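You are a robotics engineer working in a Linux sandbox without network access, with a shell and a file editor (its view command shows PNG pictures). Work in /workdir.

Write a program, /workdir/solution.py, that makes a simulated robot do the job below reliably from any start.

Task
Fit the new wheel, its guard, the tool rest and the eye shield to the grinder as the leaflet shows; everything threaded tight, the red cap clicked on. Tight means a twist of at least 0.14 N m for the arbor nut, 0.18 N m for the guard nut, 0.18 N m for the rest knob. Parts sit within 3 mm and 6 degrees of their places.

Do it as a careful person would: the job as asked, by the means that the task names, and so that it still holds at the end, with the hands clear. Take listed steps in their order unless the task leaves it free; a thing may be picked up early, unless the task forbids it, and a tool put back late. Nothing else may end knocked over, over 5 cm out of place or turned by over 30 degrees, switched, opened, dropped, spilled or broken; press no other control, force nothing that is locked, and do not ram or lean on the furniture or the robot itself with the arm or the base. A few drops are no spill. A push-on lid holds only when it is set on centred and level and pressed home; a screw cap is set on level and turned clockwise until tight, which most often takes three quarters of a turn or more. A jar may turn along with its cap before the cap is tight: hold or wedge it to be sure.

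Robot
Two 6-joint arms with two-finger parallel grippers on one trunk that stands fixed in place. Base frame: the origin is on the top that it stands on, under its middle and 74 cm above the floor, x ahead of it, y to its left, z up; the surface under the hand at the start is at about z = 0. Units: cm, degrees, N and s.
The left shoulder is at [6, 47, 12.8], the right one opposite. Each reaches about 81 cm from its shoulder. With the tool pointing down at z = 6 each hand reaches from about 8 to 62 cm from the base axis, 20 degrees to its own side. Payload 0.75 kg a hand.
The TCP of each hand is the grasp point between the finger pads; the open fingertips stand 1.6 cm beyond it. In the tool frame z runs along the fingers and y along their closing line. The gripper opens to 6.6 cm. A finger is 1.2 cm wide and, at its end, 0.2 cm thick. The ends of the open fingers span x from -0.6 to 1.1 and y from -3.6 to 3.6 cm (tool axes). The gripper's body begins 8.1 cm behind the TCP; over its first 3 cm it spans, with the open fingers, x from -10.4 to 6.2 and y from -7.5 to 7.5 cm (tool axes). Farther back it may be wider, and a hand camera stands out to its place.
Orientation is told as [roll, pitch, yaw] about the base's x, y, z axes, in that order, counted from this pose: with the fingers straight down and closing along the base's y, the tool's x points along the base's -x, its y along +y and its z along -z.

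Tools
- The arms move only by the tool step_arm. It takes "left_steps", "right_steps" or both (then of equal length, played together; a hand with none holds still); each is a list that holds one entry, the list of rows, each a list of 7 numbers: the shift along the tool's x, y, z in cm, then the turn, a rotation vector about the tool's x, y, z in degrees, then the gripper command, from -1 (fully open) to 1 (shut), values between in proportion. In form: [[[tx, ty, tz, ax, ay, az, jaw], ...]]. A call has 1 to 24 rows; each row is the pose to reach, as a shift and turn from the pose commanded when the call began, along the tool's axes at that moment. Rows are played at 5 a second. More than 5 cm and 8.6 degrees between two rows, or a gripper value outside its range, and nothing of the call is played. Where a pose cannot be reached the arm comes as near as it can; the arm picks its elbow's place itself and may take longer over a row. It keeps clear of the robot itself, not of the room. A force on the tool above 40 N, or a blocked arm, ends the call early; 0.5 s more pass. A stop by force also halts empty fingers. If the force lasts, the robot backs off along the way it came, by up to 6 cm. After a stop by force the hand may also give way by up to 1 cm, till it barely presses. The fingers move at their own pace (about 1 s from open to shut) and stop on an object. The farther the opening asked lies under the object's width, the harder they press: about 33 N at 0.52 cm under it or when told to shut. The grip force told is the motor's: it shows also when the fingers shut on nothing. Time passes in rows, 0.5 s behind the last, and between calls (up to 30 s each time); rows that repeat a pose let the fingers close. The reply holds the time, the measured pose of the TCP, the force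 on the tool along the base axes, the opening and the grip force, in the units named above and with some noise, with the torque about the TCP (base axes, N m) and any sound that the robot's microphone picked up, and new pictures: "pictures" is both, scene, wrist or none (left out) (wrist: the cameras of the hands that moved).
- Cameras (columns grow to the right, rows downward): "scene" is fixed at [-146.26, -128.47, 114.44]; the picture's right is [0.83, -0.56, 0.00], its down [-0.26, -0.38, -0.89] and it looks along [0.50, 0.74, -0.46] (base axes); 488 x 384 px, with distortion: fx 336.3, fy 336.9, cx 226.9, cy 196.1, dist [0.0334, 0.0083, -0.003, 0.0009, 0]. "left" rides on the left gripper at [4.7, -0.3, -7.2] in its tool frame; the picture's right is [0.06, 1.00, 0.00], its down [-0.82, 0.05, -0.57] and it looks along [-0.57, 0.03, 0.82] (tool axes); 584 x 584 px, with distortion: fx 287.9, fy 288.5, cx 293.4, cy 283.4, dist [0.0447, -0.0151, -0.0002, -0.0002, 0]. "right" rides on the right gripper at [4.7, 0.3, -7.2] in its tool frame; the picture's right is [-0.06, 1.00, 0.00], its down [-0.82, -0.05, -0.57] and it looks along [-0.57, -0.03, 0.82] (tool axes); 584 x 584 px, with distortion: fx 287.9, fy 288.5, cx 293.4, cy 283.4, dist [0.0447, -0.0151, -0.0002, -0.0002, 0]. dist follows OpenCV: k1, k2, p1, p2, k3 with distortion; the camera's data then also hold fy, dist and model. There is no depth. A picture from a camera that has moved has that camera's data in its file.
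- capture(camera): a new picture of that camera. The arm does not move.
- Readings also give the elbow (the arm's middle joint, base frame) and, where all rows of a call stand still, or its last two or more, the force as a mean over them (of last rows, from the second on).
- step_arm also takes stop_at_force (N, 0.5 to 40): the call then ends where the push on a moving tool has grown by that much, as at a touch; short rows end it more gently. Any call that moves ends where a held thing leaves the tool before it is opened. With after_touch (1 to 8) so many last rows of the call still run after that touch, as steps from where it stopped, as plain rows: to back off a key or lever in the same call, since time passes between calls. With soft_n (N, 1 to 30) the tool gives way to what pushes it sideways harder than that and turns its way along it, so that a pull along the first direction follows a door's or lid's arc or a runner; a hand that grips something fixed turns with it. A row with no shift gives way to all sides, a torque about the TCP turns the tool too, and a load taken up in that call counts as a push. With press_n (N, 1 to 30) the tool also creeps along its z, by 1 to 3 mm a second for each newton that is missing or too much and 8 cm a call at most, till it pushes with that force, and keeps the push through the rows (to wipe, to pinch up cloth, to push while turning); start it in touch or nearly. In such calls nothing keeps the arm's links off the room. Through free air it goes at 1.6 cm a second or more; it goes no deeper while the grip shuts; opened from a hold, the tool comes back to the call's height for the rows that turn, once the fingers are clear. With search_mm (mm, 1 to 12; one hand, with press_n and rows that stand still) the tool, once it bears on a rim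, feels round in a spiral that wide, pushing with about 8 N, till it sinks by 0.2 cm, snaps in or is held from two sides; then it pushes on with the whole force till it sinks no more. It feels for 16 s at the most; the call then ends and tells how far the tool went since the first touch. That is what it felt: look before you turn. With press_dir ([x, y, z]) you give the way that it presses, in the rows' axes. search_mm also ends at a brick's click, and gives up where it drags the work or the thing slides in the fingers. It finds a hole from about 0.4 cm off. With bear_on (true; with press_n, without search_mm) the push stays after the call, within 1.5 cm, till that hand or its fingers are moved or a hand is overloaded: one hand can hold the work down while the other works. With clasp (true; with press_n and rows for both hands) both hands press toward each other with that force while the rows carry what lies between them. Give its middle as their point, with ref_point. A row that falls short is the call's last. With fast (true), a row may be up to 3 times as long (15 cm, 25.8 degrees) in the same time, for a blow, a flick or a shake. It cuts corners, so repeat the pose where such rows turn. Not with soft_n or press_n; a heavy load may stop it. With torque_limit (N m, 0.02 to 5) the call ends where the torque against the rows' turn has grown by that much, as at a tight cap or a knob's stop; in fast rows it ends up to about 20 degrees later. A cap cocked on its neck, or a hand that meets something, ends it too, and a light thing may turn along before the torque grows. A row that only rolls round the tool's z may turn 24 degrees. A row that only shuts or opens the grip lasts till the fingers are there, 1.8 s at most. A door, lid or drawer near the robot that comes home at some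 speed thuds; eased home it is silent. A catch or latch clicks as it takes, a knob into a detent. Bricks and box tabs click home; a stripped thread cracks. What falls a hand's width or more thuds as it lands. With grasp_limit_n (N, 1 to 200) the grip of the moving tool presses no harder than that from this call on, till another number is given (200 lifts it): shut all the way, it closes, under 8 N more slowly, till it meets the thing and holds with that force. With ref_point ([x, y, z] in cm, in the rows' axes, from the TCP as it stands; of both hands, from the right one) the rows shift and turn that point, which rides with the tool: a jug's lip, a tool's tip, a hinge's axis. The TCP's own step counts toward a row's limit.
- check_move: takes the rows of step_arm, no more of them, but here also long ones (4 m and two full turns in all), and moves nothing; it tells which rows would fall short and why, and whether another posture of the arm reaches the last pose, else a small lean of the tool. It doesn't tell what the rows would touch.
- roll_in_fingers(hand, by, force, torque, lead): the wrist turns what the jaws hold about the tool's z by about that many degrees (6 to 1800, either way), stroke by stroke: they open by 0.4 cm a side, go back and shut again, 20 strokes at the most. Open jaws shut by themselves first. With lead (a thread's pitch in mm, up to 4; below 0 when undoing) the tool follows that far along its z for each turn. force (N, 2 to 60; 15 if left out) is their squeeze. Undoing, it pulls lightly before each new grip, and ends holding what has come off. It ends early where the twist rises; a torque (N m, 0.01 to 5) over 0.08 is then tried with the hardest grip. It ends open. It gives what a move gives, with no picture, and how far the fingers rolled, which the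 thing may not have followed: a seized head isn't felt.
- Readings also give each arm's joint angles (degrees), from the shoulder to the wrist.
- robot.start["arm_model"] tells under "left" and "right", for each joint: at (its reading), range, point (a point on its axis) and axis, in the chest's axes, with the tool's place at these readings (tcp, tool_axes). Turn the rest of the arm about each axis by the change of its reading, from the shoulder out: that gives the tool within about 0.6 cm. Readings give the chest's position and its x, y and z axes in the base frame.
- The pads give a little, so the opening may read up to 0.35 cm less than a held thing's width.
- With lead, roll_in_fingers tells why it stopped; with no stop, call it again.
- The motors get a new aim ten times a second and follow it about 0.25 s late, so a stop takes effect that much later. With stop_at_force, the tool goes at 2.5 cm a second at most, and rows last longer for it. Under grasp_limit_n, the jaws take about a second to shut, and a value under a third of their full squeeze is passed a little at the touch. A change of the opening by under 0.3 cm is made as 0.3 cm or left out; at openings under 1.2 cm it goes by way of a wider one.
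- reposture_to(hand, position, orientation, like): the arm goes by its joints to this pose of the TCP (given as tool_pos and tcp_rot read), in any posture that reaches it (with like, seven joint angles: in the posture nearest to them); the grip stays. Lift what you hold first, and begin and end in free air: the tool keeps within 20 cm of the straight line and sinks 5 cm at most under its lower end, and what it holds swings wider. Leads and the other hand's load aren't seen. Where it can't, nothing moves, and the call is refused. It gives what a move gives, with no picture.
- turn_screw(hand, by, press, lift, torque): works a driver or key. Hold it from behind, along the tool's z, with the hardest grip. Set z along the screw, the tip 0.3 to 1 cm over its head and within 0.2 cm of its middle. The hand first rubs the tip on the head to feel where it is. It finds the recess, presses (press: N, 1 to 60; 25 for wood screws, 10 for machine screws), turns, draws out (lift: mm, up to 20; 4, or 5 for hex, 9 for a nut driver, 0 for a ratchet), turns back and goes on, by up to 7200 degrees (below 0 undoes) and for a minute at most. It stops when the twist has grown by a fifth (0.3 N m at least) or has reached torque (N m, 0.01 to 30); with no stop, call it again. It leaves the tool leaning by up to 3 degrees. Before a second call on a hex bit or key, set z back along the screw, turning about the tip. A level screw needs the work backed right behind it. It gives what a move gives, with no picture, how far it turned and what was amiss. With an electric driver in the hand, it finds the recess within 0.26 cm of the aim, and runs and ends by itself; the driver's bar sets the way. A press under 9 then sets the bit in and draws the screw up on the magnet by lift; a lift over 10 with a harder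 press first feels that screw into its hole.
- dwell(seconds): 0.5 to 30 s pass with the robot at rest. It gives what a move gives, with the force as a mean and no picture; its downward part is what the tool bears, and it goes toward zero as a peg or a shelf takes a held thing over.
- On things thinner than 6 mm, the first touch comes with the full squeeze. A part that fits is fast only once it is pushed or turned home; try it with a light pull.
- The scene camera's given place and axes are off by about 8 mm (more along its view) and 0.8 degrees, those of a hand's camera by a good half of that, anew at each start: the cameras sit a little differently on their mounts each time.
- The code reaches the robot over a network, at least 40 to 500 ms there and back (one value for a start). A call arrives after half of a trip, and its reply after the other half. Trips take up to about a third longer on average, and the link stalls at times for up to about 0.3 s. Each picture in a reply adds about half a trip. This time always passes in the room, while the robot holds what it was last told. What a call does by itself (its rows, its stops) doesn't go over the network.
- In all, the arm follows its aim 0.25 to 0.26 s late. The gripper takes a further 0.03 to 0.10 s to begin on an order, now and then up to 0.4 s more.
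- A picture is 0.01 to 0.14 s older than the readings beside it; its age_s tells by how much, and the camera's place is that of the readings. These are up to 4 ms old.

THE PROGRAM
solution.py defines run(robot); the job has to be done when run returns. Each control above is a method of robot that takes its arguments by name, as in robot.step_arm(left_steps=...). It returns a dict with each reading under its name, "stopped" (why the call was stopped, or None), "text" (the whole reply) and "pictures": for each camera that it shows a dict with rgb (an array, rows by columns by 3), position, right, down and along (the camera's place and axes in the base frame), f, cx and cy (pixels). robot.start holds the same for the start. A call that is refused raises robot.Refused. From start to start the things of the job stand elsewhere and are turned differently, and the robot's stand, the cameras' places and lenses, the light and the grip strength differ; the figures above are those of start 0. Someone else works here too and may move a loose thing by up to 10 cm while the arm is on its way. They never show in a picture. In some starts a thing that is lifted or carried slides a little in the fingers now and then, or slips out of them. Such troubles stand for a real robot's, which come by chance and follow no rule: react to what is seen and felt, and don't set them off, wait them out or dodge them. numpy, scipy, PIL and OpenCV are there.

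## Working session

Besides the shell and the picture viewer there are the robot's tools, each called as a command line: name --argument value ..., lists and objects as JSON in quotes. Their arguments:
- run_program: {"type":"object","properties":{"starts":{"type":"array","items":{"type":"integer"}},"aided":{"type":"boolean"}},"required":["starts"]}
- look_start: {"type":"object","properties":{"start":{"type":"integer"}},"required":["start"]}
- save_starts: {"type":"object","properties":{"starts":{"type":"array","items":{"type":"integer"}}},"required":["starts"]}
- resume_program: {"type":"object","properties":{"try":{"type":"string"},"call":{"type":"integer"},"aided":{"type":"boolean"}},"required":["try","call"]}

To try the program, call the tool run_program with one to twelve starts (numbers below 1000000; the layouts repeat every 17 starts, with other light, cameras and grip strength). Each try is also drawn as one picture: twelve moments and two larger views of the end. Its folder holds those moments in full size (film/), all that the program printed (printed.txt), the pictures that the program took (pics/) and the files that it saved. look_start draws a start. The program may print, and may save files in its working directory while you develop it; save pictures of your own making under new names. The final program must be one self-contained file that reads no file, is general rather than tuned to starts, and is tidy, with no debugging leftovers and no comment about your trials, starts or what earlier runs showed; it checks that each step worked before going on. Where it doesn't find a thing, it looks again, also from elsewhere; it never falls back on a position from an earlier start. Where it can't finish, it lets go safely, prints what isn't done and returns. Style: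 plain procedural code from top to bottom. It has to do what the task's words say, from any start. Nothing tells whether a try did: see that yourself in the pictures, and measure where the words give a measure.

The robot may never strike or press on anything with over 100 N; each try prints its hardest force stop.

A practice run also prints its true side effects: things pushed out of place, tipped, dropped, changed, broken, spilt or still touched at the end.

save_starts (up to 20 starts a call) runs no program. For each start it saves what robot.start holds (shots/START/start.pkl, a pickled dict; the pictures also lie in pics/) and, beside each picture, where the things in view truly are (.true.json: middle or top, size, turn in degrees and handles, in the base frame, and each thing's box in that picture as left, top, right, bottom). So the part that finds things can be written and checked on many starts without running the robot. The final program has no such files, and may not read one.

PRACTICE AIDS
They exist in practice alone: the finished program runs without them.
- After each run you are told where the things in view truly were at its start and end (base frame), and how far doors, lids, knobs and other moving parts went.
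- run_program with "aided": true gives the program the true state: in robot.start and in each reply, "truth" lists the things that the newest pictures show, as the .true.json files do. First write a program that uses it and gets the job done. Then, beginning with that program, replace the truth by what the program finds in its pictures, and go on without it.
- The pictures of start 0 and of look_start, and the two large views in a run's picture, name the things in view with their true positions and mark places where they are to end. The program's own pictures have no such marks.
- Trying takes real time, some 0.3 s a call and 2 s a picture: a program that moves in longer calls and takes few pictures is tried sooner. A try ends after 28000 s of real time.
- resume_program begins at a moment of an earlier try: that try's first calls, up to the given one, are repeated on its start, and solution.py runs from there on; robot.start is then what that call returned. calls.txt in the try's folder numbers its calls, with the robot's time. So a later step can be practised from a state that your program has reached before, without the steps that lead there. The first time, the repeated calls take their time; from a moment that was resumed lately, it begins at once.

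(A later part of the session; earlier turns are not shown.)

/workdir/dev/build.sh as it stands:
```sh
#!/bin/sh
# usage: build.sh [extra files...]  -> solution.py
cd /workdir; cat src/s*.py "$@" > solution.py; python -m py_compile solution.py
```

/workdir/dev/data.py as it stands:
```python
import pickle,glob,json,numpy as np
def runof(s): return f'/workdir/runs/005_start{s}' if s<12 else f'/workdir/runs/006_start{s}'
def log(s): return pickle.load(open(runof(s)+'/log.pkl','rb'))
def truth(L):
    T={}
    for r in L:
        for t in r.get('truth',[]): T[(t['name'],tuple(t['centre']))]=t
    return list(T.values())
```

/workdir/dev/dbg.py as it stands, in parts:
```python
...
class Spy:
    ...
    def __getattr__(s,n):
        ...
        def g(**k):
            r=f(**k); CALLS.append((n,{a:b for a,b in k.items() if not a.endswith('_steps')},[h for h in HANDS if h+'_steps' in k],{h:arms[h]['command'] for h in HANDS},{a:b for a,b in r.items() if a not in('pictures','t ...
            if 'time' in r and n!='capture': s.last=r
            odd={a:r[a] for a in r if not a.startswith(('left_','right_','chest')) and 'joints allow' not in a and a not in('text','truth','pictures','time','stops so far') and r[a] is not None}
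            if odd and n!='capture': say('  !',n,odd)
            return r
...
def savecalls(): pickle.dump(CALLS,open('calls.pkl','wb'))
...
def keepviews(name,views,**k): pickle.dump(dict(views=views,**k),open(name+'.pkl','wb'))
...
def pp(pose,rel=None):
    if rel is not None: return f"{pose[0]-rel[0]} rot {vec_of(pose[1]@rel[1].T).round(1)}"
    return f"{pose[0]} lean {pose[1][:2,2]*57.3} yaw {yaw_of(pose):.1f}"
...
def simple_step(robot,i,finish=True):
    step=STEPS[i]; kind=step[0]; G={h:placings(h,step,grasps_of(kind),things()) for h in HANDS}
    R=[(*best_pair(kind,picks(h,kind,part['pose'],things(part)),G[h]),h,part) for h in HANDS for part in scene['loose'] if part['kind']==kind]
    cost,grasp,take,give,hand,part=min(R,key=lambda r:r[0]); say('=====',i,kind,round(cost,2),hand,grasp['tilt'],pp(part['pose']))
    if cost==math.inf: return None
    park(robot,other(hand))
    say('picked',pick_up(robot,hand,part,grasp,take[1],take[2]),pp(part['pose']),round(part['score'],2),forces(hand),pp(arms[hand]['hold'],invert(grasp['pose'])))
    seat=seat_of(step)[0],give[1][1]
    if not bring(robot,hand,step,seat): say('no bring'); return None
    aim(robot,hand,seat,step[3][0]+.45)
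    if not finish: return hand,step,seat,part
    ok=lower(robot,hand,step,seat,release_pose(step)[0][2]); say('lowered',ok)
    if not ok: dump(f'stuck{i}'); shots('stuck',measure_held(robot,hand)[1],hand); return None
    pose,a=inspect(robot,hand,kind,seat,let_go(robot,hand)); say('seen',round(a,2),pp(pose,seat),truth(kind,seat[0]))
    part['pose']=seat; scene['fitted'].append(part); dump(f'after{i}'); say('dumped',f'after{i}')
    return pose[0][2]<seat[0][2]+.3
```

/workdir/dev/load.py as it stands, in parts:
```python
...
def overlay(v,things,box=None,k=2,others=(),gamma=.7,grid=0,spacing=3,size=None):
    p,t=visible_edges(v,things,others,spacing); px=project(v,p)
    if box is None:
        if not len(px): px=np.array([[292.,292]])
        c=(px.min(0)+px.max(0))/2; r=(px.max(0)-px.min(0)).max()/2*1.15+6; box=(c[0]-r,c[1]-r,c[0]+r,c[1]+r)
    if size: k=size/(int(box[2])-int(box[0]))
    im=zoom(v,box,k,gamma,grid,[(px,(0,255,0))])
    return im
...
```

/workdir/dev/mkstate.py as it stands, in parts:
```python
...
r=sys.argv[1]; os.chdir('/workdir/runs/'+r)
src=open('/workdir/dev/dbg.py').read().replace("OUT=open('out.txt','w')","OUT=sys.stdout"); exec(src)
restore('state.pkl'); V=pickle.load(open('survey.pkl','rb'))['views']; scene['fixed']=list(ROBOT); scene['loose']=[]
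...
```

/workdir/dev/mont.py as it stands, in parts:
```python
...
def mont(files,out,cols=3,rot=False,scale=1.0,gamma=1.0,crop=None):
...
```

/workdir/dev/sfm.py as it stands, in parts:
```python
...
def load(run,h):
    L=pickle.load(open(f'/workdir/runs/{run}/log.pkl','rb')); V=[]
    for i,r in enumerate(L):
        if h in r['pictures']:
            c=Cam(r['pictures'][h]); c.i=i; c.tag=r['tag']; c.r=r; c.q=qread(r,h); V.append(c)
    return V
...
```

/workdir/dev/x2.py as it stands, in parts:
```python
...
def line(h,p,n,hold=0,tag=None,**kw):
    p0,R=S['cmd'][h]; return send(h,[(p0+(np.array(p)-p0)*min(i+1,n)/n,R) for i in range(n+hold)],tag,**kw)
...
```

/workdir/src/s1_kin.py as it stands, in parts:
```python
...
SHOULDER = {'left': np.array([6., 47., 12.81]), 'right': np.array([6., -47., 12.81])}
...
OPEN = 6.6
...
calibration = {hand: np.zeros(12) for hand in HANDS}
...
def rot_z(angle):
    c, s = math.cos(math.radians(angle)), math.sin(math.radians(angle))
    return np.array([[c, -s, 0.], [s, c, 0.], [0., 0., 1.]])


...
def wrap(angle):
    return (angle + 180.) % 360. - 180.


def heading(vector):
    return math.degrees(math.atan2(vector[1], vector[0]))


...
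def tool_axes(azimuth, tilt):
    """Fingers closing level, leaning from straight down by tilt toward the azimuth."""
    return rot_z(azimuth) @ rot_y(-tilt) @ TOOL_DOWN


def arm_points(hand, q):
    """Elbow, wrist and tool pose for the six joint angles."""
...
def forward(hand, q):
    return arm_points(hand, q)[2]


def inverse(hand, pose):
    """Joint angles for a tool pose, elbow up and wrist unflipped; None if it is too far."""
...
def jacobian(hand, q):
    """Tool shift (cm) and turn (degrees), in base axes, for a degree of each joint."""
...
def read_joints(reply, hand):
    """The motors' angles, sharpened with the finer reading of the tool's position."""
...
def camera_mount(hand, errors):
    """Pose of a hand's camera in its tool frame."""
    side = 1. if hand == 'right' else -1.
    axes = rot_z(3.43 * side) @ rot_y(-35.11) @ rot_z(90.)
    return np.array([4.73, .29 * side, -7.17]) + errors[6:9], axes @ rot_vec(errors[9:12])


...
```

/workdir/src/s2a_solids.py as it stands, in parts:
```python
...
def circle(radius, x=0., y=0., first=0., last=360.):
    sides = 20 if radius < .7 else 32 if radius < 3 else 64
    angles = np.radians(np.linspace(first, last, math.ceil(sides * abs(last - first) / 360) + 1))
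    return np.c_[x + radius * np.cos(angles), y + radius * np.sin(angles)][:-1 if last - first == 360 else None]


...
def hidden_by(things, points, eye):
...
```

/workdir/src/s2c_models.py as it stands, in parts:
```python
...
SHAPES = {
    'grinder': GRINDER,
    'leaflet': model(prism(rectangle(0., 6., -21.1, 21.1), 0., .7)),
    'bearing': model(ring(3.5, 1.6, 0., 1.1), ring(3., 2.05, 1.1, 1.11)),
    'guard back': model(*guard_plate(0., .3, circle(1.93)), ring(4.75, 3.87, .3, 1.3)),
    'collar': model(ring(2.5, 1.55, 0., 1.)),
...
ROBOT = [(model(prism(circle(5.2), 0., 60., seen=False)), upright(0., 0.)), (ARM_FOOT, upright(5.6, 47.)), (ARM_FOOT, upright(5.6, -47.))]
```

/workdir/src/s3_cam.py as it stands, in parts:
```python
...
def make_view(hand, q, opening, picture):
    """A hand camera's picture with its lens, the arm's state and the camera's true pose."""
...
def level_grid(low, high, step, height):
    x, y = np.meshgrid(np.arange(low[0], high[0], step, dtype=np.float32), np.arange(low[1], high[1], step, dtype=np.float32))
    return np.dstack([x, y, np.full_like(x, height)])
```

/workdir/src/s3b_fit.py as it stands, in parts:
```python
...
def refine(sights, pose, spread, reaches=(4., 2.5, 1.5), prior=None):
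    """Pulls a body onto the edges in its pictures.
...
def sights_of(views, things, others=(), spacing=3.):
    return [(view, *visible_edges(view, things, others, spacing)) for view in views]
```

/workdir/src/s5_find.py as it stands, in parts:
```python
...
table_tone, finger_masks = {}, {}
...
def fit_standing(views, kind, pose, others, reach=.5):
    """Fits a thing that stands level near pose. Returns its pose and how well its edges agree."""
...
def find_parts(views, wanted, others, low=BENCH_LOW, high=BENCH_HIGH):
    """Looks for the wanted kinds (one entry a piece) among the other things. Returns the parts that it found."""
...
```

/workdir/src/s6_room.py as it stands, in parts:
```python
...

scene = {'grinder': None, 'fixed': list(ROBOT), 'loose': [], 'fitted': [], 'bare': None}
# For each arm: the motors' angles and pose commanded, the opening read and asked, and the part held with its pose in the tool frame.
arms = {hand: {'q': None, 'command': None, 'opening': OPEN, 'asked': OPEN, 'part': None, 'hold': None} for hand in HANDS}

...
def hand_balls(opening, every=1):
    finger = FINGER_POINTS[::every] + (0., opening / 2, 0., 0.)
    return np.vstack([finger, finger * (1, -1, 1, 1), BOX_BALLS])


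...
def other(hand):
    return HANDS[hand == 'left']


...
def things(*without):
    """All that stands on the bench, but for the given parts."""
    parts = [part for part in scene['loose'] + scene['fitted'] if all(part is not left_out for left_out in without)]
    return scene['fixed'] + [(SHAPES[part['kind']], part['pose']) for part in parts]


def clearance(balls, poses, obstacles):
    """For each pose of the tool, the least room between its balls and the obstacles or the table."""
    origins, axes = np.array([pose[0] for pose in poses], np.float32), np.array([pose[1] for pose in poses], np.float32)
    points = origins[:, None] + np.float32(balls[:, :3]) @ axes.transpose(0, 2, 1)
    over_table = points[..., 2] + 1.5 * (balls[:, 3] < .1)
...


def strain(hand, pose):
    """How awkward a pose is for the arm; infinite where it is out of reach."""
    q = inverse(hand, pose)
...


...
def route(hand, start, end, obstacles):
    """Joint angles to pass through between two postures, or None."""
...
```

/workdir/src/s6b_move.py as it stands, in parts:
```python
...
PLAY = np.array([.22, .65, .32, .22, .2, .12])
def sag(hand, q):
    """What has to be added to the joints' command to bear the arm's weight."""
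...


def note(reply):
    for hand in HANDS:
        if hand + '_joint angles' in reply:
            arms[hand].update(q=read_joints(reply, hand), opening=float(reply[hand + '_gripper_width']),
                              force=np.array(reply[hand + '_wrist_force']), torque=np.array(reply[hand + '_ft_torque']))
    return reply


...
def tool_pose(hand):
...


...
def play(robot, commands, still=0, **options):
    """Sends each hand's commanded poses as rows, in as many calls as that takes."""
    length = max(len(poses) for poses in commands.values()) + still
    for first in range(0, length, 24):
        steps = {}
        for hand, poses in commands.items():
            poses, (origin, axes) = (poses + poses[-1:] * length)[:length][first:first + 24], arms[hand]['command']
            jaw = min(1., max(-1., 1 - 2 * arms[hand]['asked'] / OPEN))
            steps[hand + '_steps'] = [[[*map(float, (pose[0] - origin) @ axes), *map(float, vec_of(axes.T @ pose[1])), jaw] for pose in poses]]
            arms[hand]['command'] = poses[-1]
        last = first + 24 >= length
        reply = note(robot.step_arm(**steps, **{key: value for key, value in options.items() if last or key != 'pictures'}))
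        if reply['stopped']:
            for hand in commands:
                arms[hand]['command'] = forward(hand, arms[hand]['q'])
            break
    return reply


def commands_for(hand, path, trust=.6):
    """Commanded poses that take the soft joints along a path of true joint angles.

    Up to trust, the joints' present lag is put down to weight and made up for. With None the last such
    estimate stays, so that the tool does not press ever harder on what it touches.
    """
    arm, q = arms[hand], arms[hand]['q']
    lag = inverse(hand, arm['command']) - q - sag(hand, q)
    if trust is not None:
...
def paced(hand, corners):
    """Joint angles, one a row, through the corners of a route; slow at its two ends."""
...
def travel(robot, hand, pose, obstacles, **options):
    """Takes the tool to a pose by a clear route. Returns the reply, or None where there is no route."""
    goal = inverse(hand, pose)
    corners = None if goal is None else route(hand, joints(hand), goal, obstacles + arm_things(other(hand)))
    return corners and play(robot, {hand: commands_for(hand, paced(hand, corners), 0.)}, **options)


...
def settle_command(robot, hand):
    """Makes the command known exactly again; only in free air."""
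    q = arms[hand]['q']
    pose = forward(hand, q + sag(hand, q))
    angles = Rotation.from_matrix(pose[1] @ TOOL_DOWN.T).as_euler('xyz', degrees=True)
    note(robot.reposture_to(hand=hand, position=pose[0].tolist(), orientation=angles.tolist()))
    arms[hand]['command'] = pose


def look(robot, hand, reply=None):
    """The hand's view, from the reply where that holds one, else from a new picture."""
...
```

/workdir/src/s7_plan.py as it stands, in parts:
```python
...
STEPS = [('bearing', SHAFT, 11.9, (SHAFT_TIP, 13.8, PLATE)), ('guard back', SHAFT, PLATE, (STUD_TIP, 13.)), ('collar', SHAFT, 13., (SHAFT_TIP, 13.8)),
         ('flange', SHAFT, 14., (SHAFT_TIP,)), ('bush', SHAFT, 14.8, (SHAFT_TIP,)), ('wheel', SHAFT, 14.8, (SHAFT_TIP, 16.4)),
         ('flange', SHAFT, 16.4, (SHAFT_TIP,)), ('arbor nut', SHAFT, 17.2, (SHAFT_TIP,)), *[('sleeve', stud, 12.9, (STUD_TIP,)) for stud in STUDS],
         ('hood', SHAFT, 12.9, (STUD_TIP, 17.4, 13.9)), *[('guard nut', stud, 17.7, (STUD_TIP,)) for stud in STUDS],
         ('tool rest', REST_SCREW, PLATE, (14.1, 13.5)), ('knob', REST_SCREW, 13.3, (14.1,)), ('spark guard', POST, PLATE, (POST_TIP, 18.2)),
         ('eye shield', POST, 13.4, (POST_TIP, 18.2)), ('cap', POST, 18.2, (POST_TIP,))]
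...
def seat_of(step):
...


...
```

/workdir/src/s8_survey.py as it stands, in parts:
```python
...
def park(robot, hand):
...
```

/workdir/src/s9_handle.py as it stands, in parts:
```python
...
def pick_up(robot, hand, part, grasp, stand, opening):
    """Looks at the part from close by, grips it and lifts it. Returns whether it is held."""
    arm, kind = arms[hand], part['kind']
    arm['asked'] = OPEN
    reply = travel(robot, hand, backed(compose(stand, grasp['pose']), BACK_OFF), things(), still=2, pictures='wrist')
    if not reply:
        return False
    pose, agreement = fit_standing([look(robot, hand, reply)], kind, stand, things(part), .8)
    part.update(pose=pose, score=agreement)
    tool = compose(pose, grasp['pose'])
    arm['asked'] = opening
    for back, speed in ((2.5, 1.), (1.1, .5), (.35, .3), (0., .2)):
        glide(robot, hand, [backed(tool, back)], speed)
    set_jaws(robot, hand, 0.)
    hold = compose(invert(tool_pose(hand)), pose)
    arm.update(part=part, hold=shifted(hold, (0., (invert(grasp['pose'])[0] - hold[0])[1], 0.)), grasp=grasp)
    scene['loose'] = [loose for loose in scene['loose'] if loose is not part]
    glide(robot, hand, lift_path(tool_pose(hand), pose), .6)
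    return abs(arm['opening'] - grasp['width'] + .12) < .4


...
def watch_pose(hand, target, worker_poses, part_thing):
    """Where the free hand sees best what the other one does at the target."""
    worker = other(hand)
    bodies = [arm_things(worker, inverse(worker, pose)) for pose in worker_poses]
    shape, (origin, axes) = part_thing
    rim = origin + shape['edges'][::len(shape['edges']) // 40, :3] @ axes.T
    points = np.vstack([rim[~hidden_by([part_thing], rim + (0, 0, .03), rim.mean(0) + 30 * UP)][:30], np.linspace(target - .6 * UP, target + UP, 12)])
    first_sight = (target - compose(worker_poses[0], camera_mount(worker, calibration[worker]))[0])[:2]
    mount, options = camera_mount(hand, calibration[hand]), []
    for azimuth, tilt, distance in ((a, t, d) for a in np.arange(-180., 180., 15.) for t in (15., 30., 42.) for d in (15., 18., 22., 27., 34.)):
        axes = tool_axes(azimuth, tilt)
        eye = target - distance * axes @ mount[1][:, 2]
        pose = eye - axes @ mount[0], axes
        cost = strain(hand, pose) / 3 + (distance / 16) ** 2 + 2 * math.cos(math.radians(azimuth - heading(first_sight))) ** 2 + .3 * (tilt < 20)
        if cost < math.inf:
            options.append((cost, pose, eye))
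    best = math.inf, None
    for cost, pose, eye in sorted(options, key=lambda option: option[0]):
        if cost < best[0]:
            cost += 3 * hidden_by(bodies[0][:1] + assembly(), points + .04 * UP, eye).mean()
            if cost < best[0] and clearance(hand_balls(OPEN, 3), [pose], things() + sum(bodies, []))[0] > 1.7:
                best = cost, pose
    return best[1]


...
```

resume_program --try "010_start1" --call 16 --aided true

```text
start 1: the program ran to its end; ended at 110 s after 8 calls; force stops 0; side effects: none; picture: runs/013_start1/film.png
truly, at the start (base frame, cm): guard back middle [54.8, -9.0, 0.7], turned 126.0 degrees; wheel flange middle [34.3, 15.6, 0.4], turned -145.0 degrees; wheel bush middle [23.3, -20.7, 0.8], turned 78.0 degrees; new grinding wheel middle [49.3, 13.2, 3.8], turned -113.0 degrees; guard sleeve middle [43.5, -71.1, 2.3], turned -9.0 degrees; guard sleeve middle [20.7, -56.3, 2.3], turned -179.0 degrees; guard sleeve middle [28.2, -45.9, 2.3], turned 173.0 degrees; guard hood middle [45.7, -43.5, 3.1], turned -90.0 degrees; spark guard middle [29.9, -62.3, 2.1], turned 146.0 degrees; eye shield middle [17.7, -12.7, 2.4], turned -26.0 degrees; arbor nut middle [25.2, -32.6, 0.6], turned -69.0 degrees; guard nut middle [32.9, -43.2, 0.8], turned -89.0 degrees; guard nut middle [12.4, -64.0, 0.8], turned 16.0 degrees; rest knob middle [20.9, -38.5, 1.3], turned 129.0 degrees; swivel head middle [40.0, 49.5, 3.3], turned -90.0 degrees; peg board middle [36.8, -59.5, 1.4], turned -90.0 degrees
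truly, at the end (base frame, cm): motor bearing middle [19.7, 13.0, 0.6], turned -32.0 degrees; guard back middle [54.8, -9.0, 0.7], turned 126.0 degrees; wheel flange middle [32.1, 3.6, 0.4], turned 97.0 degrees; wheel flange middle [34.3, 15.6, 0.4], turned -145.0 degrees; new grinding wheel middle [49.3, 13.2, 3.8], turned -113.0 degrees; guard sleeve middle [43.5, -71.1, 2.3], turned -9.0 degrees; guard sleeve middle [20.7, -56.3, 2.3], turned -179.0 degrees; guard sleeve middle [28.2, -45.9, 2.3], turned 173.0 degrees; guard hood middle [45.7, -43.5, 3.1], turned -90.0 degrees; spark guard middle [29.9, -62.3, 2.1], turned 146.0 degrees; eye shield middle [17.7, -12.7, 2.4], turned -26.0 degrees; arbor nut middle [25.2, -32.6, 0.6], turned -69.0 degrees; guard nut middle [32.9, -43.2, 0.8], turned -89.0 degrees; guard nut middle [12.4, -64.0, 0.8], turned 16.0 degrees; rest knob middle [20.9, -38.5, 1.3], turned 129.0 degrees; swivel head middle [40.0, 49.5, 3.3], turned -90.0 degrees
```

```bash
cd /workdir; cat runs/013_start1/out.txt | sed -e "s/'//g" -e 's/  */ /g' -e 's/ T \[[^]]*\]//' -e 's/ w [0-9.]* g [0-9.]*$//' | cut -c1-230
```

```text
0 ===== 0 bearing 1.17 right 30.0 [21.18 16.92 -0. ] lean [-0. 0.] yaw 0.0
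7 picked True [21.12 16.79 -0. ] lean [0. 0.] yaw 72.0 0.67 F [ 4.2 12.8 -2.1] w 3.31 g 22.5 [0.32 0. 0.11] rot [-0.1 0.3 0.1]
8 ! step_arm {stopped: stopped in row 6 (right hand): the held thing left the tool; the commanded pose is now the measured one, stopped in row 6 (right hand): the held thing left the tool; the commanded pose is now the measured on
8 no bring
```

```bash
cd /workdir && cat runs/013_start1/out.txt | cut -c1-600; cat runs/013_start1/calls.txt | tail -9; ls runs/013_start1/film runs/013_start1/pics | tail -30; python - <<'E'
import pickle
for r in ('012','013'):
  C=pickle.load(open(f'/workdir/runs/{r}_start1/calls.pkl','rb'))
  for c in C[:8]:
    x=c[4]; print(r,x['time'],x['right_tool_pos'],x['right_tcp_rot'],x['right_gripper_width'],x['right_finger_force'],x['right_wrist_force'],[(t['centre'],t['tilt']) for t in x.get('truth',[]) if 'bearing' in t['name']])
E
```

```text
0 ===== 0 bearing 1.17 right 30.0 [21.18 16.92 -0.  ] lean [-0.  0.] yaw 0.0
7 picked True [21.12 16.79 -0.  ] lean [0. 0.] yaw 72.0 0.67 F [ 4.2 12.8 -2.1] T [0.15 0.04 0.02] w 3.31 g 22.5 [0.32 0.   0.11] rot [-0.1  0.3  0.1]
8   ! step_arm {'stopped': 'stopped in row 6 (right hand): the held thing left the tool; the commanded pose is now the measured one', 'stopped in row 6 (right hand)': 'the held thing left the tool; the commanded pose is now the measured one'}
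8 no bring
16 89.2 s step_arm
17 95.7 s step_arm
18 97.7 s step_arm
19 99.3 s step_arm
20 100.9 s step_arm
21 102.5 s step_arm
22 103.9 s step_arm
23 106.9 s step_arm
24 109.5 s step_arm
runs/013_start1/film:
00_85s.png
01_85s.png
02_96s.png
03_96s.png
04_96s.png
05_101s.png
06_101s.png
07_107s.png
08_107s.png
09_107s.png
10_110s.png
11_110s.png

runs/013_start1/pics:
027_right.json
027_right.png
012 95.2 [19.61, 14.11, 8.27] [2.7, -31.8, 67.0] 6.6 0.0 [-0.7, -5.0, 1.6] [([21.0, 16.9, 0.6], 0)]
012 97.2 [20.2, 15.79, 4.82] [3.3, -31.7, 66.7] 5.29 0.0 [-2.3, -12.2, 0.1] [([21.0, 16.9, 0.6], 0)]
012 98.8 [20.28, 16.49, 3.57] [2.8, -31.3, 67.0] 5.29 0.0 [-2.7, -12.7, 0.9] [([21.0, 16.9, 0.6], 0)]
012 100.3 [20.35, 16.76, 2.74] [3.3, -31.0, 66.4] 5.29 0.1 [-2.3, -11.3, 1.2] [([21.0, 16.9, 0.6], 0)]
012 101.7 [20.51, 17.04, 2.55] [2.9, -31.3, 66.7] 5.29 0.1 [-2.8, -11.4, 0.7] [([21.0, 16.9, 0.6], 0)]
012 103.1 [20.58, 17.1, 2.53] [2.9, -31.4, 66.7] 3.29 21.6 [-2.6, -8.6, 1.1] [([21.0, 16.9, 0.6], 0)]
012 106.3 [19.77, 14.83, 6.61] [2.6, -30.9, 66.8] 3.29 22.2 [3.4, 12.2, -2.0] [([20.2, 14.6, 4.6], 1)]
012 110.3 [39.98, -21.56, 23.55] [3.4, -30.9, -5.3] 3.29 21.9 [4.8, 5.6, 1.5] [([40.3, -21.9, 21.5], 1)]
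013 95.7 [19.57, 14.06, 8.17] [3.1, -31.6, 66.8] 6.6 0.1 [-2.0, -11.1, -0.8] [([21.0, 16.9, 0.6], 0)]
013 97.7 [20.3, 15.5, 4.7] [3.0, -31.6, 66.7] 5.29 0.1 [-2.2, -10.7, 0.3] [([21.0, 16.9, 0.6], 0)]
013 99.3 [20.26, 16.38, 3.61] [2.9, -31.7, 66.6] 5.29 0.0 [-2.0, -12.8, -0.7] [([21.0, 16.9, 0.6], 0)]
013 100.9 [20.47, 16.57, 2.92] [3.1, -31.3, 66.5] 5.29 0.0 [-2.9, -8.6, 1.5] [([21.0, 16.9, 0.6], 0)]
013 102.5 [20.49, 16.81, 2.51] [2.9, -31.3, 66.9] 5.29 0.1 [-3.0, -14.0, 0.1] [([21.0, 16.9, 0.6], 0)]
013 103.9 [20.55, 16.94, 2.56] [2.8, -31.6, 66.9] 3.31 22.2 [-2.0, -9.0, 1.3] [([21.0, 16.9, 0.6], 0)]
013 106.9 [19.68, 14.56, 6.59] [2.7, -30.9, 66.9] 3.31 22.5 [4.2, 12.8, -2.1] [([20.2, 14.5, 4.6], 1)]
013 109.5 [19.53, 10.81, 22.92] [2.6, -30.1, 65.5] 0.0 15.3 [0.8, 0.5, -0.4] [([19.7, 13.0, 0.6], 0)]
```

```bash
cd /workdir && cat >> dev/load.py <<'E'
import json
def restore(f):
    d=pickle.load(open(f,'rb')); calibration.update(d['cal']); table_tone.update(d['tone']); arms.update(d['arms']); scene.update(d['scene']); scene['fixed']=ROBOT+[(globals()[n],p) for n,p in d['scene']['fixed']]
def picview(run,name,reply):
    j=json.load(open(f'/workdir/runs/{run}/pics/{name}.json')); j['rgb']=cv2.imread(f'/workdir/runs/{run}/pics/{name}.png')[...,::-1].copy(); h=name.split('_')[1]
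    return make_view(h,read_joints(reply,h),float(reply[h+'_gripper_width']),j)
def say(*a): print(*a)
E
cat > /tmp/a3.py <<'E'
exec(open('/workdir/dev/load.py').read())
restore('runs/010_start1/state.pkl'); part=[p for p in scene['loose'] if p['kind']=='bearing'][0]; ims=[]
for r in ('012','013'):
    C=pickle.load(open(f'/workdir/runs/{r}_start1/calls.pkl','rb')); v=picview(r+'_start1','027_right',C[0][4])
    for yaw in (0,72):
        p,a=fit_standing([v],'bearing',(part['pose'][0],rot_z(yaw)),things(part),.8); print(p[0],a)
    ims.append(overlay(v,[(SHAPES['bearing'],p)],size=500))
    for dz in (-.1,0,.1):
        p2,a,_=refine(sights_of([v],[(SHAPES['bearing'],p)]),p,[.3,.3,.3,1,1,0]); 
    print(p2[0],a)
mont(ims,2) if 0 else cv2.imwrite('/tmp/m.png',np.hstack([cv2.resize(i,(500,500)) for i in ims]))
E
rm -f /tmp/m.png; python /tmp/a3.py
```

```text
[21.16 17.   -0.  ] 0.7349062811923787
[21.16 16.99 -0.  ] 0.743326719059314
[21.18 17.08 -0.09] 0.7551562173834091
[21.12 16.79 -0.  ] 0.6765397174961107
[21.12 16.79 -0.  ] 0.6708448401056716
[21.17 16.95 -0.18] 0.7470759642133412
```

View /tmp/m.png

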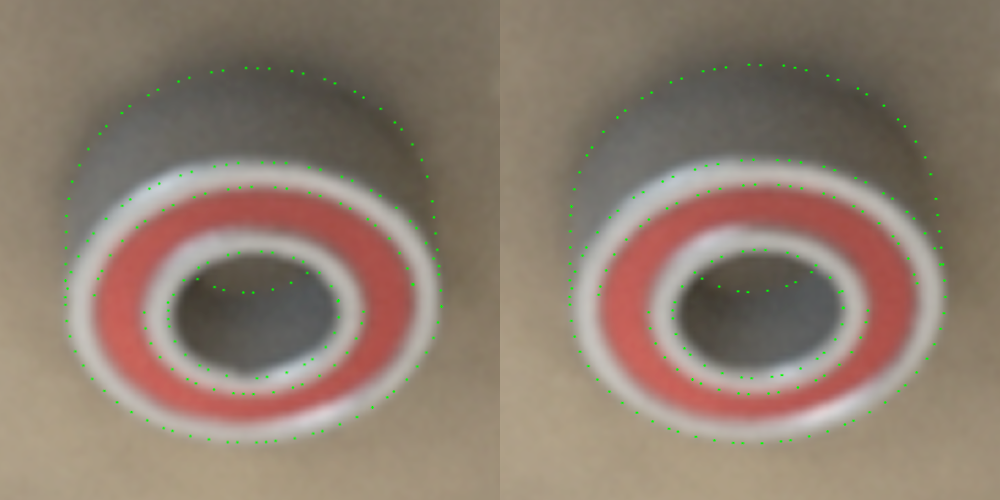

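```bash
cd /workdir && python - <<'E'
s=open('src/s6b_move.py').read()
s=s.replace("""force=np.array(reply[hand + '_wrist_force']),""","""angles=list(reply[hand + '_joint angles']), force=np.array(reply[hand + '_wrist_force']),""")
s=s.replace("""            for hand in commands:
                arms[hand]['command'] = forward(hand, arms[hand]['q'])
            break
    return reply
""","""            for hand in commands:
                arms[hand].update(command=forward(hand, arms[hand]['q'] + sag(hand, arms[hand]['q'])), unsure=True)
            break
    for hand, arm in arms.items():
        if arm['part'] and (arm['opening'] < arm['width'] - .7 or hand in commands and 'left the tool' in (reply['stopped'] or '')):
            lose_part(hand, (before[hand] + tool_pose(hand)[0]) / 2)
    return reply


def lose_part(hand, near):
    say('LOST', hand, near)  # DBG
    scene['lost'].append((arms[hand]['part']['kind'], near[:2]))
    arms[hand]['part'] = None
""")
s=s.replace("""    for first in range(0, length, 24):
        steps = {}
""","""    for first in range(0, length, 24):
        steps, before = {}, {hand: tool_pose(hand)[0] for hand in HANDS}
""")
s=s.replace("""    goal = inverse(hand, pose)
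    corners =""","""    if arms[hand]['unsure']:
        settle_command(robot, hand)
    goal = inverse(hand, pose)
    corners =""")
s=s.replace("""    return corners and play(robot, {hand: commands_for(hand, paced(hand, corners), 0.)}, **options)""","""    reply = corners and play(robot, {hand: commands_for(hand, paced(hand, corners), 0.)}, **options)
    return reply if reply and not reply['stopped'] else None""")
s=s.replace("Returns the reply, or None where there is no route.","Returns the reply, or None where it did not get there.")
s=s.replace("""orientation=angles.tolist()))
    arms[hand]['command'] = pose""","""orientation=angles.tolist(), like=arms[hand]['angles']))
    arms[hand].update(command=pose, unsure=False)""")
open('src/s6b_move.py','w').write(s)
s=open('src/s6_room.py').read()
s=s.replace("'fitted': [], 'bare': None}","'fitted': [], 'lost': []}")
s=s.replace("'command': None,","'command': None, 'unsure': True,")
open('src/s6_room.py','w').write(s)
s=open('src/s9_handle.py').read()
s=s.replace("grasp=grasp)","width=grasp['width'])")
s=s.replace("    return abs(arm['opening'] - grasp['width'] + .12) < .4","    return arm['part'] is not None")
open('src/s9_handle.py','w').write(s)
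s=open('src/s8_survey.py').read()
s+='''

def viewpoints(hand, target, tilts, distances):
    """Tool poses within reach from which the hand's camera looks at the target: (strain, azimuth, tilt, distance, pose, the camera's place)."""
    mount = camera_mount(hand, calibration[hand])
    for azimuth, tilt, distance in ((a, t, d) for a in np.arange(-180., 180., 15.) for t in tilts for d in distances):
        axes = tool_axes(azimuth, tilt)
        eye = target - distance * axes @ mount[1][:, 2]
        pose = eye - axes @ mount[0], axes
        if strain(hand, pose) < math.inf:
            yield strain(hand, pose), azimuth, tilt, distance, pose, eye


def look_around(robot, spot, count):
    """Views of the table round a spot from several sides."""
    target, views, taken = np.r_[spot, 1.], [], []
    patch = target + level_grid((-8., -8.), (8.1, 8.1), 4., 0.).reshape(-1, 3)
    options = [(cost / 4 + distance / 30 + tilt / 40 + 3 * hidden_by(things(), patch, eye).mean(), azimuth, hand, pose)
               for hand in HANDS for cost, azimuth, tilt, distance, pose, eye in viewpoints(hand, target, (-10., 5., 20.), (30., 38.))]
    for _, azimuth, hand, pose in sorted(options, key=lambda option: option[0]):
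        if len(views) < count and all(abs(wrap(azimuth - before)) > 50 for before in taken) and clearance(hand_balls(OPEN, 3), [pose], things())[0] > 1.7:
            taken.append(azimuth)
            park(robot, other(hand))
            arms[hand]['asked'] = OPEN
            reply = travel(robot, hand, pose, things(), still=2, pictures='wrist')
            views += [look(robot, hand, reply)] if reply else []
    return views


def search_near(robot, kind, spot):
    """Looks for a part round the spot where it was last. Returns whether it is found."""
    views = look_around(robot, spot, 3)
    found = find_parts(views, [kind], things(), spot - 18., spot + 18.)
    say('search', kind, spot, len(views), [(pp(part['pose']), round(part['score'], 2)) for part in found])  # DBG
    keepviews(f'search{len(CALLS)}', views)  # DBG
    scene['loose'] += found
    return bool(found)
'''
open('src/s8_survey.py','w').write(s)
s=open('src/s9_handle.py').read()
a=s.index("    mount, options = camera_mount"); b=s.index("    best = math.inf, None")
s=s[:a]+'''    options = [(cost / 3 + (distance / 16) ** 2 + 2 * math.cos(math.radians(azimuth - heading(first_sight))) ** 2 + .3 * (tilt < 20), pose, eye)
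               for cost, azimuth, tilt, distance, pose, eye in viewpoints(hand, target, (15., 30., 42.), (15., 18., 22., 27., 34.))]
'''+s[b:]
open('src/s9_handle.py','w').write(s)
s=open('dev/dbg.py').read()
s=s.replace("arms.update(d['arms']);","[arms[h].update({'unsure':False,**d['arms'][h]}) for h in HANDS];")
s=s.replace("say('no bring'); return None","say('no bring'); return 'again' if scene['lost'] else None")
s=s.replace("    step=STEPS[i]; kind=step[0]; G=","    while scene['lost']: search_near(robot,*scene['lost'].pop())\n    step=STEPS[i]; kind=step[0]; G=")
s=s.replace("""    seat=seat_of(step)[0],give[1][1]
    if not bring""","""    seat=seat_of(step)[0],give[1][1]
    if scene['lost']: return 'again'
    if not bring""")
s=s.replace("say('  !',n,odd)","say('  !',n,odd.get('stopped') or odd)")
open('dev/dbg.py','w').write(s)
E
cat > dev/e4.py <<'E'
def run(robot):
    robot=Spy(robot); restore('/workdir/runs/010_start1/state.pkl'); note(robot.start)
    try:
        for i in range(7):
            r=simple_step(robot,i)
            if r=='again': r=simple_step(robot,i)
            if not r: break
    finally: savecalls()
E
cat > dev/o.sh <<'E'
#!/bin/sh
# compact view of a run's out.txt
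sed -e "s/'//g" -e 's/  */ /g' -e 's/\[ /[/g' -e 's/ \]/]/g' -e 's/\([[ -]\)0\./\1./g' -e '/ low /s/ T \[[^]]*\].*//' -e '/ low /s/ rot \[[^]]*\]//' -e 's/foot_top_z/z/' -e 's/centre: //' /workdir/runs/$1/out.txt | cut -c1-${2:-220}
E
chmod +x dev/o.sh; dev/build.sh dev/dbg.py dev/e4.py
```

```text
(no output)
```

resume_program --try "010_start1" --call 16 --aided true

```text
start 1: the program ran to its end; ended at 268 s after 84 calls; force stops 0; side effects: arbor collar is still touched; picture: runs/014_start1/film.png
truly, at the start (base frame, cm): guard back middle [54.8, -9.0, 0.7], turned 126.0 degrees; wheel flange middle [34.3, 15.6, 0.4], turned -145.0 degrees; wheel bush middle [23.3, -20.7, 0.8], turned 78.0 degrees; new grinding wheel middle [49.3, 13.2, 3.8], turned -113.0 degrees; guard sleeve middle [43.5, -71.1, 2.3], turned -9.0 degrees; guard sleeve middle [20.7, -56.3, 2.3], turned -179.0 degrees; guard sleeve middle [28.2, -45.9, 2.3], turned 173.0 degrees; guard hood middle [45.7, -43.5, 3.1], turned -90.0 degrees; spark guard middle [29.9, -62.3, 2.1], turned 146.0 degrees; eye shield middle [17.7, -12.7, 2.4], turned -26.0 degrees; arbor nut middle [25.2, -32.6, 0.6], turned -69.0 degrees; guard nut middle [32.9, -43.2, 0.8], turned -89.0 degrees; guard nut middle [12.4, -64.0, 0.8], turned 16.0 degrees; rest knob middle [20.9, -38.5, 1.3], turned 129.0 degrees; swivel head middle [40.0, 49.5, 3.3], turned -90.0 degrees; peg board middle [36.8, -59.5, 1.4], turned -90.0 degrees
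truly, at the end (base frame, cm): motor bearing middle [40.3, -22.0, 12.4], turned -105.0 degrees; guard back middle [42.2, -22.0, 13.2], turned -90.0 degrees; shaft collar middle [40.4, -21.8, 14.7], turned -81.0 degrees; wheel bush middle [23.3, -20.7, 0.8], turned 78.0 degrees; guard sleeve middle [43.5, -71.1, 2.3], turned -9.0 degrees; guard sleeve middle [20.7, -56.3, 2.3], turned -179.0 degrees; guard sleeve middle [28.2, -45.9, 2.3], turned 173.0 degrees; guard hood middle [45.7, -43.5, 3.1], turned -90.0 degrees; spark guard middle [29.9, -62.3, 2.1], turned 146.0 degrees; eye shield middle [17.7, -12.7, 2.4], turned -26.0 degrees; arbor nut middle [25.2, -32.6, 0.6], turned -69.0 degrees; guard nut middle [32.9, -43.2, 0.8], turned -89.0 degrees; guard nut middle [12.4, -64.0, 0.8], turned 16.0 degrees; rest knob middle [20.9, -38.5, 1.3], turned 129.0 degrees; wheel end leaflet middle [64.9, -49.7, 13.3], turned -90.0 degrees; peg board middle [36.8, -59.5, 1.4], turned -90.0 degrees
```

```bash
cd /workdir; dev/o.sh 014_start1
```

```text
0 ===== 0 bearing 1.17 right 30.0 [21.18 16.92 -.] lean [-. .] yaw .0
7 picked True [21.13 16.78 -.] lean [. .] yaw 72.0 .7 F [3.1 11.3 -1.8] T [.22 .01 .01] w 3.31 g 21.7 [.1 . .12] rot [-.1 -.3 .2]
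11 aim .76 [.04 .01 7.24] rot [. .1 .1] -> [.22 -.02 7.13] rot [-.4 .4 .1] [{[40.4, -22.0, 19.5], yaw: -105.0, tilt: 1, z: [18.9, 20.1]}] F [5.7 5.6 2.4] T [-.17 .12 -.06] w 3.31 g 21.7
13 aim .76 [-.08 .04 6.44] rot [. .2 -.2] -> [-.1 .02 6.44] rot [. .3 -.2] [{[40.1, -22.0, 18.8], yaw: -106.0, tilt: 0, z: [18.2, 19.4]}] F [5.4 6.5 1.7] T [-.12 .18 -.05] w 3.31 g 22.3
14 low 18.07 [-.05 .04 6.33] F [4.7 4.8 2.7]
15 low 17.8 [.02 .04 5.94] F [3.1 5. 2.3]
16 low 17.53 [-.09 -.12 5.53] F [1.2 1.9 1.8]
17 low 17.26 [-.01 -.06 5.57] F [1. -.2 .7]
18 low 15.76 [.06 -.02 4.18] F [.8 1.3 3.7]
19 low 14.26 [-.02 .01 2.75] F [.5 1. 3.8]
20 low 13.99 [.08 -.01 2.53] F [-.6 .1 1.4]
21 low 13.72 [-.04 -.01 2.13] F [.5 .4 2.7]
22 low 13.45 [. .12 2.08] F [. .9 1.3]
23 low 13.18 [.08 -.06 1.64] F [.4 .8 3.2]
24 low 12.91 [.08 -. 1.5] F [2.6 1.2 4.2]
25 low 12.64 [.07 -. 1.18] F [3.2 .2 3.3]
26 low 12.37 [.08 -.02 .97] F [2.4 .9 3.]
27 low 12.1 [.08 .01 .61] F [3. .3 3.2]
28 low 11.83 [.1 -.03 .37] F [4. 2. 4.3]
28 lowered True
31 seen .91 [.02 .02 -.] rot [-.5 -.3 -.] [{[40.3, -22.0, 12.4], yaw: -105.0, tilt: 0, z: [11.8, 12.9]}]
31 dumped after0
31 ===== 1 guard back .61 right 20.0 [56.42 -8.23 .] lean [. .] yaw -144.1
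39 picked True [56.39 -8.24 .] lean [-. .] yaw -144.0 .68 F [12.2 10.6 -2.] T [.15 -.11 .05] w 4.6 g 21.0 [.21 . .01] rot [.1 .5 .3]
44 aim .45 [.02 -.05 6.7] rot [-.5 .2 .1] -> [.04 -.05 6.96] rot [-.7 1.8 1.8] [{[42.2, -22.0, 19.8], yaw: -88.0, tilt: 4, z: [18.6, 21.0]}] F [6.9 3.8 2.1] T [-.03 .18 .] w 4.6 g 20.9
46 aim .61 [.06 -.05 5.77] rot [-.6 .2 .] -> [.08 -.03 5.59] rot [-.3 -.1 .3] [{[42.3, -22.0, 18.7], yaw: -90.0, tilt: 0, z: [18.0, 19.4]}] F [9.5 5. 2.7] T [-.16 .24 -.01] w 4.6 g 20.6
47 low 17.92 [.05 -.03 5.08] F [8.8 4.8 1.4]
48 low 17.65 [.03 .02 4.77] F [8.3 4.5 1.7]
49 low 16.15 [-.02 .04 3.28] F [7.9 5. 1.4]
50 low 14.65 [.06 .03 2.15] F [5.4 4. 1.4]
51 low 13.35 [.05 .04 .92] F [1.3 1.1 2.4]
52 low 13.08 [-.04 -.04 .64] F [3. 2.3 3.]
53 low 12.81 [.06 -.05 .24] F [2.4 .2 1.8]
54 low 12.54 [.04 -.06 .02] F [1.1 1.2 4.7]
55 low 12.27 [.03 -.05 -.02] F [4.6 -.3 11.7]
55 lowered True
58 seen .67 [-.02 -.06 -.01] rot [-. . -.] [{[42.2, -22.0, 13.2], yaw: -90.0, tilt: 0, z: [12.5, 13.8]}]
58 dumped after1
58 ===== 2 collar .46 right 10.0 [37.83 -7.19 -.] lean [-. -.] yaw -.0
67 picked True [37.84 -7.23 -.] lean [-. -.] yaw -36.0 .72 F [.1 -1.8 -4.9] T [.13 -.16 .03] w 2.37 g 22.1 [-. . -.15] rot [-.2 .3 .3]
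71 aim .62 [-.01 .09 6.07] rot [-.1 -. -.1] -> [.02 .04 6.13] rot [-.3 -2.9 -.1] [{[40.3, -21.9, 19.5], yaw: -81.0, tilt: 0, z: [19.0, 20.0]}] F [8.2 6.1 3.2] T [-.08 .14 -.01] w 2.37 g 22.3
73 aim .65 [-.17 -.06 5.82] rot [.4 -.4 -.1] -> [-.2 -.03 5.86] rot [.2 -.8 -.1] [{[40.1, -22.0, 19.2], yaw: -81.0, tilt: 3, z: [18.6, 19.8]}] F [-6.1 -4.5 -2.4] T [.07 -.12 -.03] w 2.37 g 21.7
74 low 18.35 [-.08 -.05 5.5] F [-6.1 -4.8 -3.2]
75 low 18.08 [.15 .1 5.1] F [-.9 .5 1.3]
76 low 17.81 [.16 .07 4.98] F [3.4 2. 2.4]
77 wiggle [.11 .12 4.78] rot [.1 -. .2] F [-5.8 -3.7 -3.9] T [.1 -.21 .01] w 2.37 g 21.9
78 low 17.51 [.18 .06 4.57] F [4.5 5.5 3.3]
79 wiggle [.09 .08 4.19] rot [-.2 .2 .1] F [-.8 -.9 -1.9] T [-.08 .06 -.04] w 2.37 g 22.4
80 low 15.69 [.17 .04 2.9] F [3.3 3.3 3.]
81 wiggle [.1 .05 2.47] rot [-.3 .2 .2] F [-1.6 -.3 -1.] T [-.09 .13 -.03] w 2.37 g 21.6
82 low 14.15 [.13 .1 1.43] F [4. 3. 3.8]
82 lowered False
```

```bash
cd /workdir && cat > /tmp/a4.py <<'E'
exec(open('/workdir/dev/load.py').read())
D=[]
for r in ('010_start0','010_start1','012_start1','014_start1'):
  C=pickle.load(open(f'runs/{r}/calls.pkl','rb'))
  for c in C:
    if c[0]!='step_arm' or c[4].get('stopped'): continue
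    for h in c[2]:
        x=c[4]; q=read_joints(x,h); J=jacobian(h,q); tau=(J[:3].T@np.array(x[h+'_wrist_force']))/100*180/np.pi+J[3:].T@np.array(x[h+'_ft_torque'])
        D.append(np.r_[inverse(h,c[3][h])-q,-tau,sag(h,q),q,h=='left'])
D=np.array(D); print(len(D))
im=np.full((600,1800,3),255,np.uint8)
for i in range(6):
    l=D[:,i]-D[:,12+i]; t=D[:,6+i]; k=np.polyfit(t,l,1); print(i,'deg/Nm',k,'res',np.std(l-np.polyval(k,t)),'tau pct',np.percentile(t,[3,15,50,85,97]))
    for a,b,c in zip(t/np.abs(t).max(),l/1.5,D[:,-1]): cv2.circle(im,(int(i*300+150+a*140),int(300-b*280)),2,(255*c,0,255-255*c),-1)
    cv2.line(im,(i*300+150,0),(i*300+150,600),(0,0,0)); 
cv2.line(im,(0,300),(1800,300),(0,0,0)); cv2.imwrite('/tmp/m.png',im)
q=np.radians(D[:,18:24])
def feats(q):
    P=[arm_points('right',np.degrees(x)) for x in q]; R=lambda p:np.array([ (p_-SHOULDER['right'])@rot_z(np.degrees(x[0]))[:,0] for p_,x in zip(p,q)])
    e,w,t=R([p[0] for p in P]),R([p[1] for p in P]),R([p[2][0] for p in P]); return e,w,t
e,w,t=feats(q)
for i,F in ((1,[e,w-e,t-w,np.sin(q[:,1])]),(2,[w-e,t-w]),(3,[np.cos(q[:,1]+q[:,2]-np.pi/2)*np.sin(q[:,3])*np.sin(q[:,4])]),(4,[t-w])):
    A=np.c_[D[:,6+i],np.ones(len(D)),np.array(F).T]; k=np.linalg.lstsq(A,D[:,i],rcond=None)[0]; print(i,k.round(4).tolist(),np.std(D[:,i]-A@k))
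E
rm -f /tmp/m.png; python /tmp/a4.py
```

```text
149
0 deg/Nm [ 0.14 -0.01] res 0.16956708440491428 tau pct [-0.71 -0.28 -0.01  0.38  0.77]
1 deg/Nm [0.14 0.27] res 0.9222125136160036 tau pct [-1.42 -0.83 -0.    1.11  1.9 ]
2 deg/Nm [0.18 0.17] res 0.2516235829877306 tau pct [-3.17 -2.51  1.2   2.17  2.85]
3 deg/Nm [ 0.03 -0.07] res 0.24091208258133193 tau pct [-0.26 -0.13  0.04  0.2   0.55]
4 deg/Nm [ 0.07 -0.17] res 0.270156992933863 tau pct [-2.41 -1.63  0.27  1.35  1.84]
5 deg/Nm [3.36 0.04] res 0.2867635556194131 tau pct [-0.06 -0.03 -0.    0.02  0.05]
1 [0.069, 12.2038, 0.1149, -0.4697, 0.0021, -3.2877] 0.7666729025182006
2 [0.1837, -0.042, -0.005, 0.0031] 0.25112008588461765
3 [0.3247, 0.0004, 0.8622] 0.19096175073864854
4 [0.0507, -0.1122, -0.0174] 0.2585400129816286
```

```bash
cd /workdir && cat > /tmp/a4.py <<'E'
exec(open('/workdir/dev/load.py').read())
D=[]
for r in ('010_start0','010_start1','012_start1','014_start1'):
  C=pickle.load(open(f'runs/{r}/calls.pkl','rb'))
  for c in C:
    if c[0]!='step_arm' or c[4].get('stopped'): continue
    for h in c[2]:
        x=c[4]; q=read_joints(x,h); D.append((h,q,inverse(h,c[3][h])-q-sag(h,q),np.array(x[h+'_wrist_force']),np.array(x[h+'_ft_torque'])))
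F=np.concatenate([d[3] for d in D]); T=np.concatenate([d[4] for d in D])
def fit(name,feat,Y):
    A=np.vstack([feat(*d[:3]) for d in D]); k=np.linalg.lstsq(A,Y,rcond=None)[0]; print(name,k,'res',(Y-A@k).reshape(-1,3).std(0),'of',Y.reshape(-1,3).std(0))
def Js(h,q): J=jacobian(h,q); J[:3]*=.573; return J
for nm,f in (('lin',lambda l:l),('clip',lambda l:np.clip(l,-PLAY,PLAY))):
  fit(nm+' pinv pos',lambda h,q,l:np.linalg.pinv(Js(h,q)[:3].T)*f(l),F)
  fit(nm+' inv3',lambda h,q,l:np.linalg.inv(Js(h,q)[:3,:3].T)*f(l)[:3],F)
  fit(nm+' full',lambda h,q,l:(np.linalg.inv(Js(h,q).T)*f(l))[:3],F)
  fit(nm+' fullT',lambda h,q,l:(np.linalg.inv(Js(h,q).T)*f(l))[3:],T)
  fit(nm+' rotT',lambda h,q,l:np.linalg.pinv(Js(h,q)[3:].T)*f(l),T)
  fit(nm+' wristT',lambda h,q,l:np.linalg.inv(Js(h,q)[3:,3:].T)*f(l)[3:],T)
  for w in (.3,.1,.03):
    def g(h,q,l):
        J=Js(h,q); return np.linalg.solve(J@J.T+w**2*np.diag([.01,.01,.01,100,100,100]),J)*f(l)
    fit(nm+f' damp{w}',lambda h,q,l:g(h,q,l)[:3],F)
E
python /tmp/a4.py
```

```text
lin pinv pos [-1.08 -1.01 -4.99 -1.77 -3.14  0.  ] res [1.92 2.   2.19] of [4.35 5.15 3.17]
lin inv3 [-0.33 -1.08 -2.26] res [2.06 2.45 2.93] of [4.35 5.15 3.17]
lin full [-0.58 -1.06 -1.65 -0.12  0.88  0.16] res [1.68 1.87 1.77] of [4.35 5.15 3.17]
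lin fullT [ 0.04  0.05 -0.08 -0.04 -0.15 -0.01] res [0.1  0.09 0.04] of [0.12 0.11 0.04]
lin rotT [-0.06  0.08  0.14 -0.12 -0.82 -0.09] res [0.09 0.09 0.04] of [0.12 0.11 0.04]
lin wristT [-0.07 -0.34 -0.01] res [0.1  0.09 0.04] of [0.12 0.11 0.04]
lin damp0.3 [-1.18 -1.04 -4.76 -1.55 -3.22  1.27] res [1.88 1.98 2.17] of [4.35 5.15 3.17]
lin damp0.1 [-1.26 -1.2  -3.33 -1.46 -2.75  0.36] res [1.76 1.94 2.16] of [4.35 5.15 3.17]
lin damp0.03 [-0.76 -1.29 -1.94 -0.64  1.11  0.3 ] res [1.86 2.02 1.75] of [4.35 5.15 3.17]
clip pinv pos [-1.2  -1.81 -8.12 -1.7  -4.2   0.  ] res [2.13 2.53 2.29] of [4.35 5.15 3.17]
clip inv3 [-0.48 -1.53 -3.97] res [2.11 2.7  2.78] of [4.35 5.15 3.17]
clip full [-0.58 -1.76 -2.73  0.48  1.06 -0.2 ] res [1.71 2.13 1.72] of [4.35 5.15 3.17]
clip fullT [ 0.04  0.07 -0.1  -0.06 -0.41 -0.04] res [0.09 0.08 0.04] of [0.12 0.11 0.04]
clip rotT [-0.05  0.15  0.24 -0.15 -1.71 -0.22] res [0.09 0.08 0.04] of [0.12 0.11 0.04]
clip wristT [-0.1  -0.7  -0.04] res [0.09 0.08 0.04] of [0.12 0.11 0.04]
clip damp0.3 [-1.26 -1.86 -7.77 -1.67 -4.31  0.06] res [2.1  2.5  2.25] of [4.35 5.15 3.17]
clip damp0.1 [-1.32 -2.03 -5.59 -1.63 -3.68  0.18] res [1.97 2.39 2.05] of [4.35 5.15 3.17]
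clip damp0.03 [-0.78 -1.99 -3.26  0.24  0.94  0.25] res [1.92 2.28 1.67] of [4.35 5.15 3.17]
```

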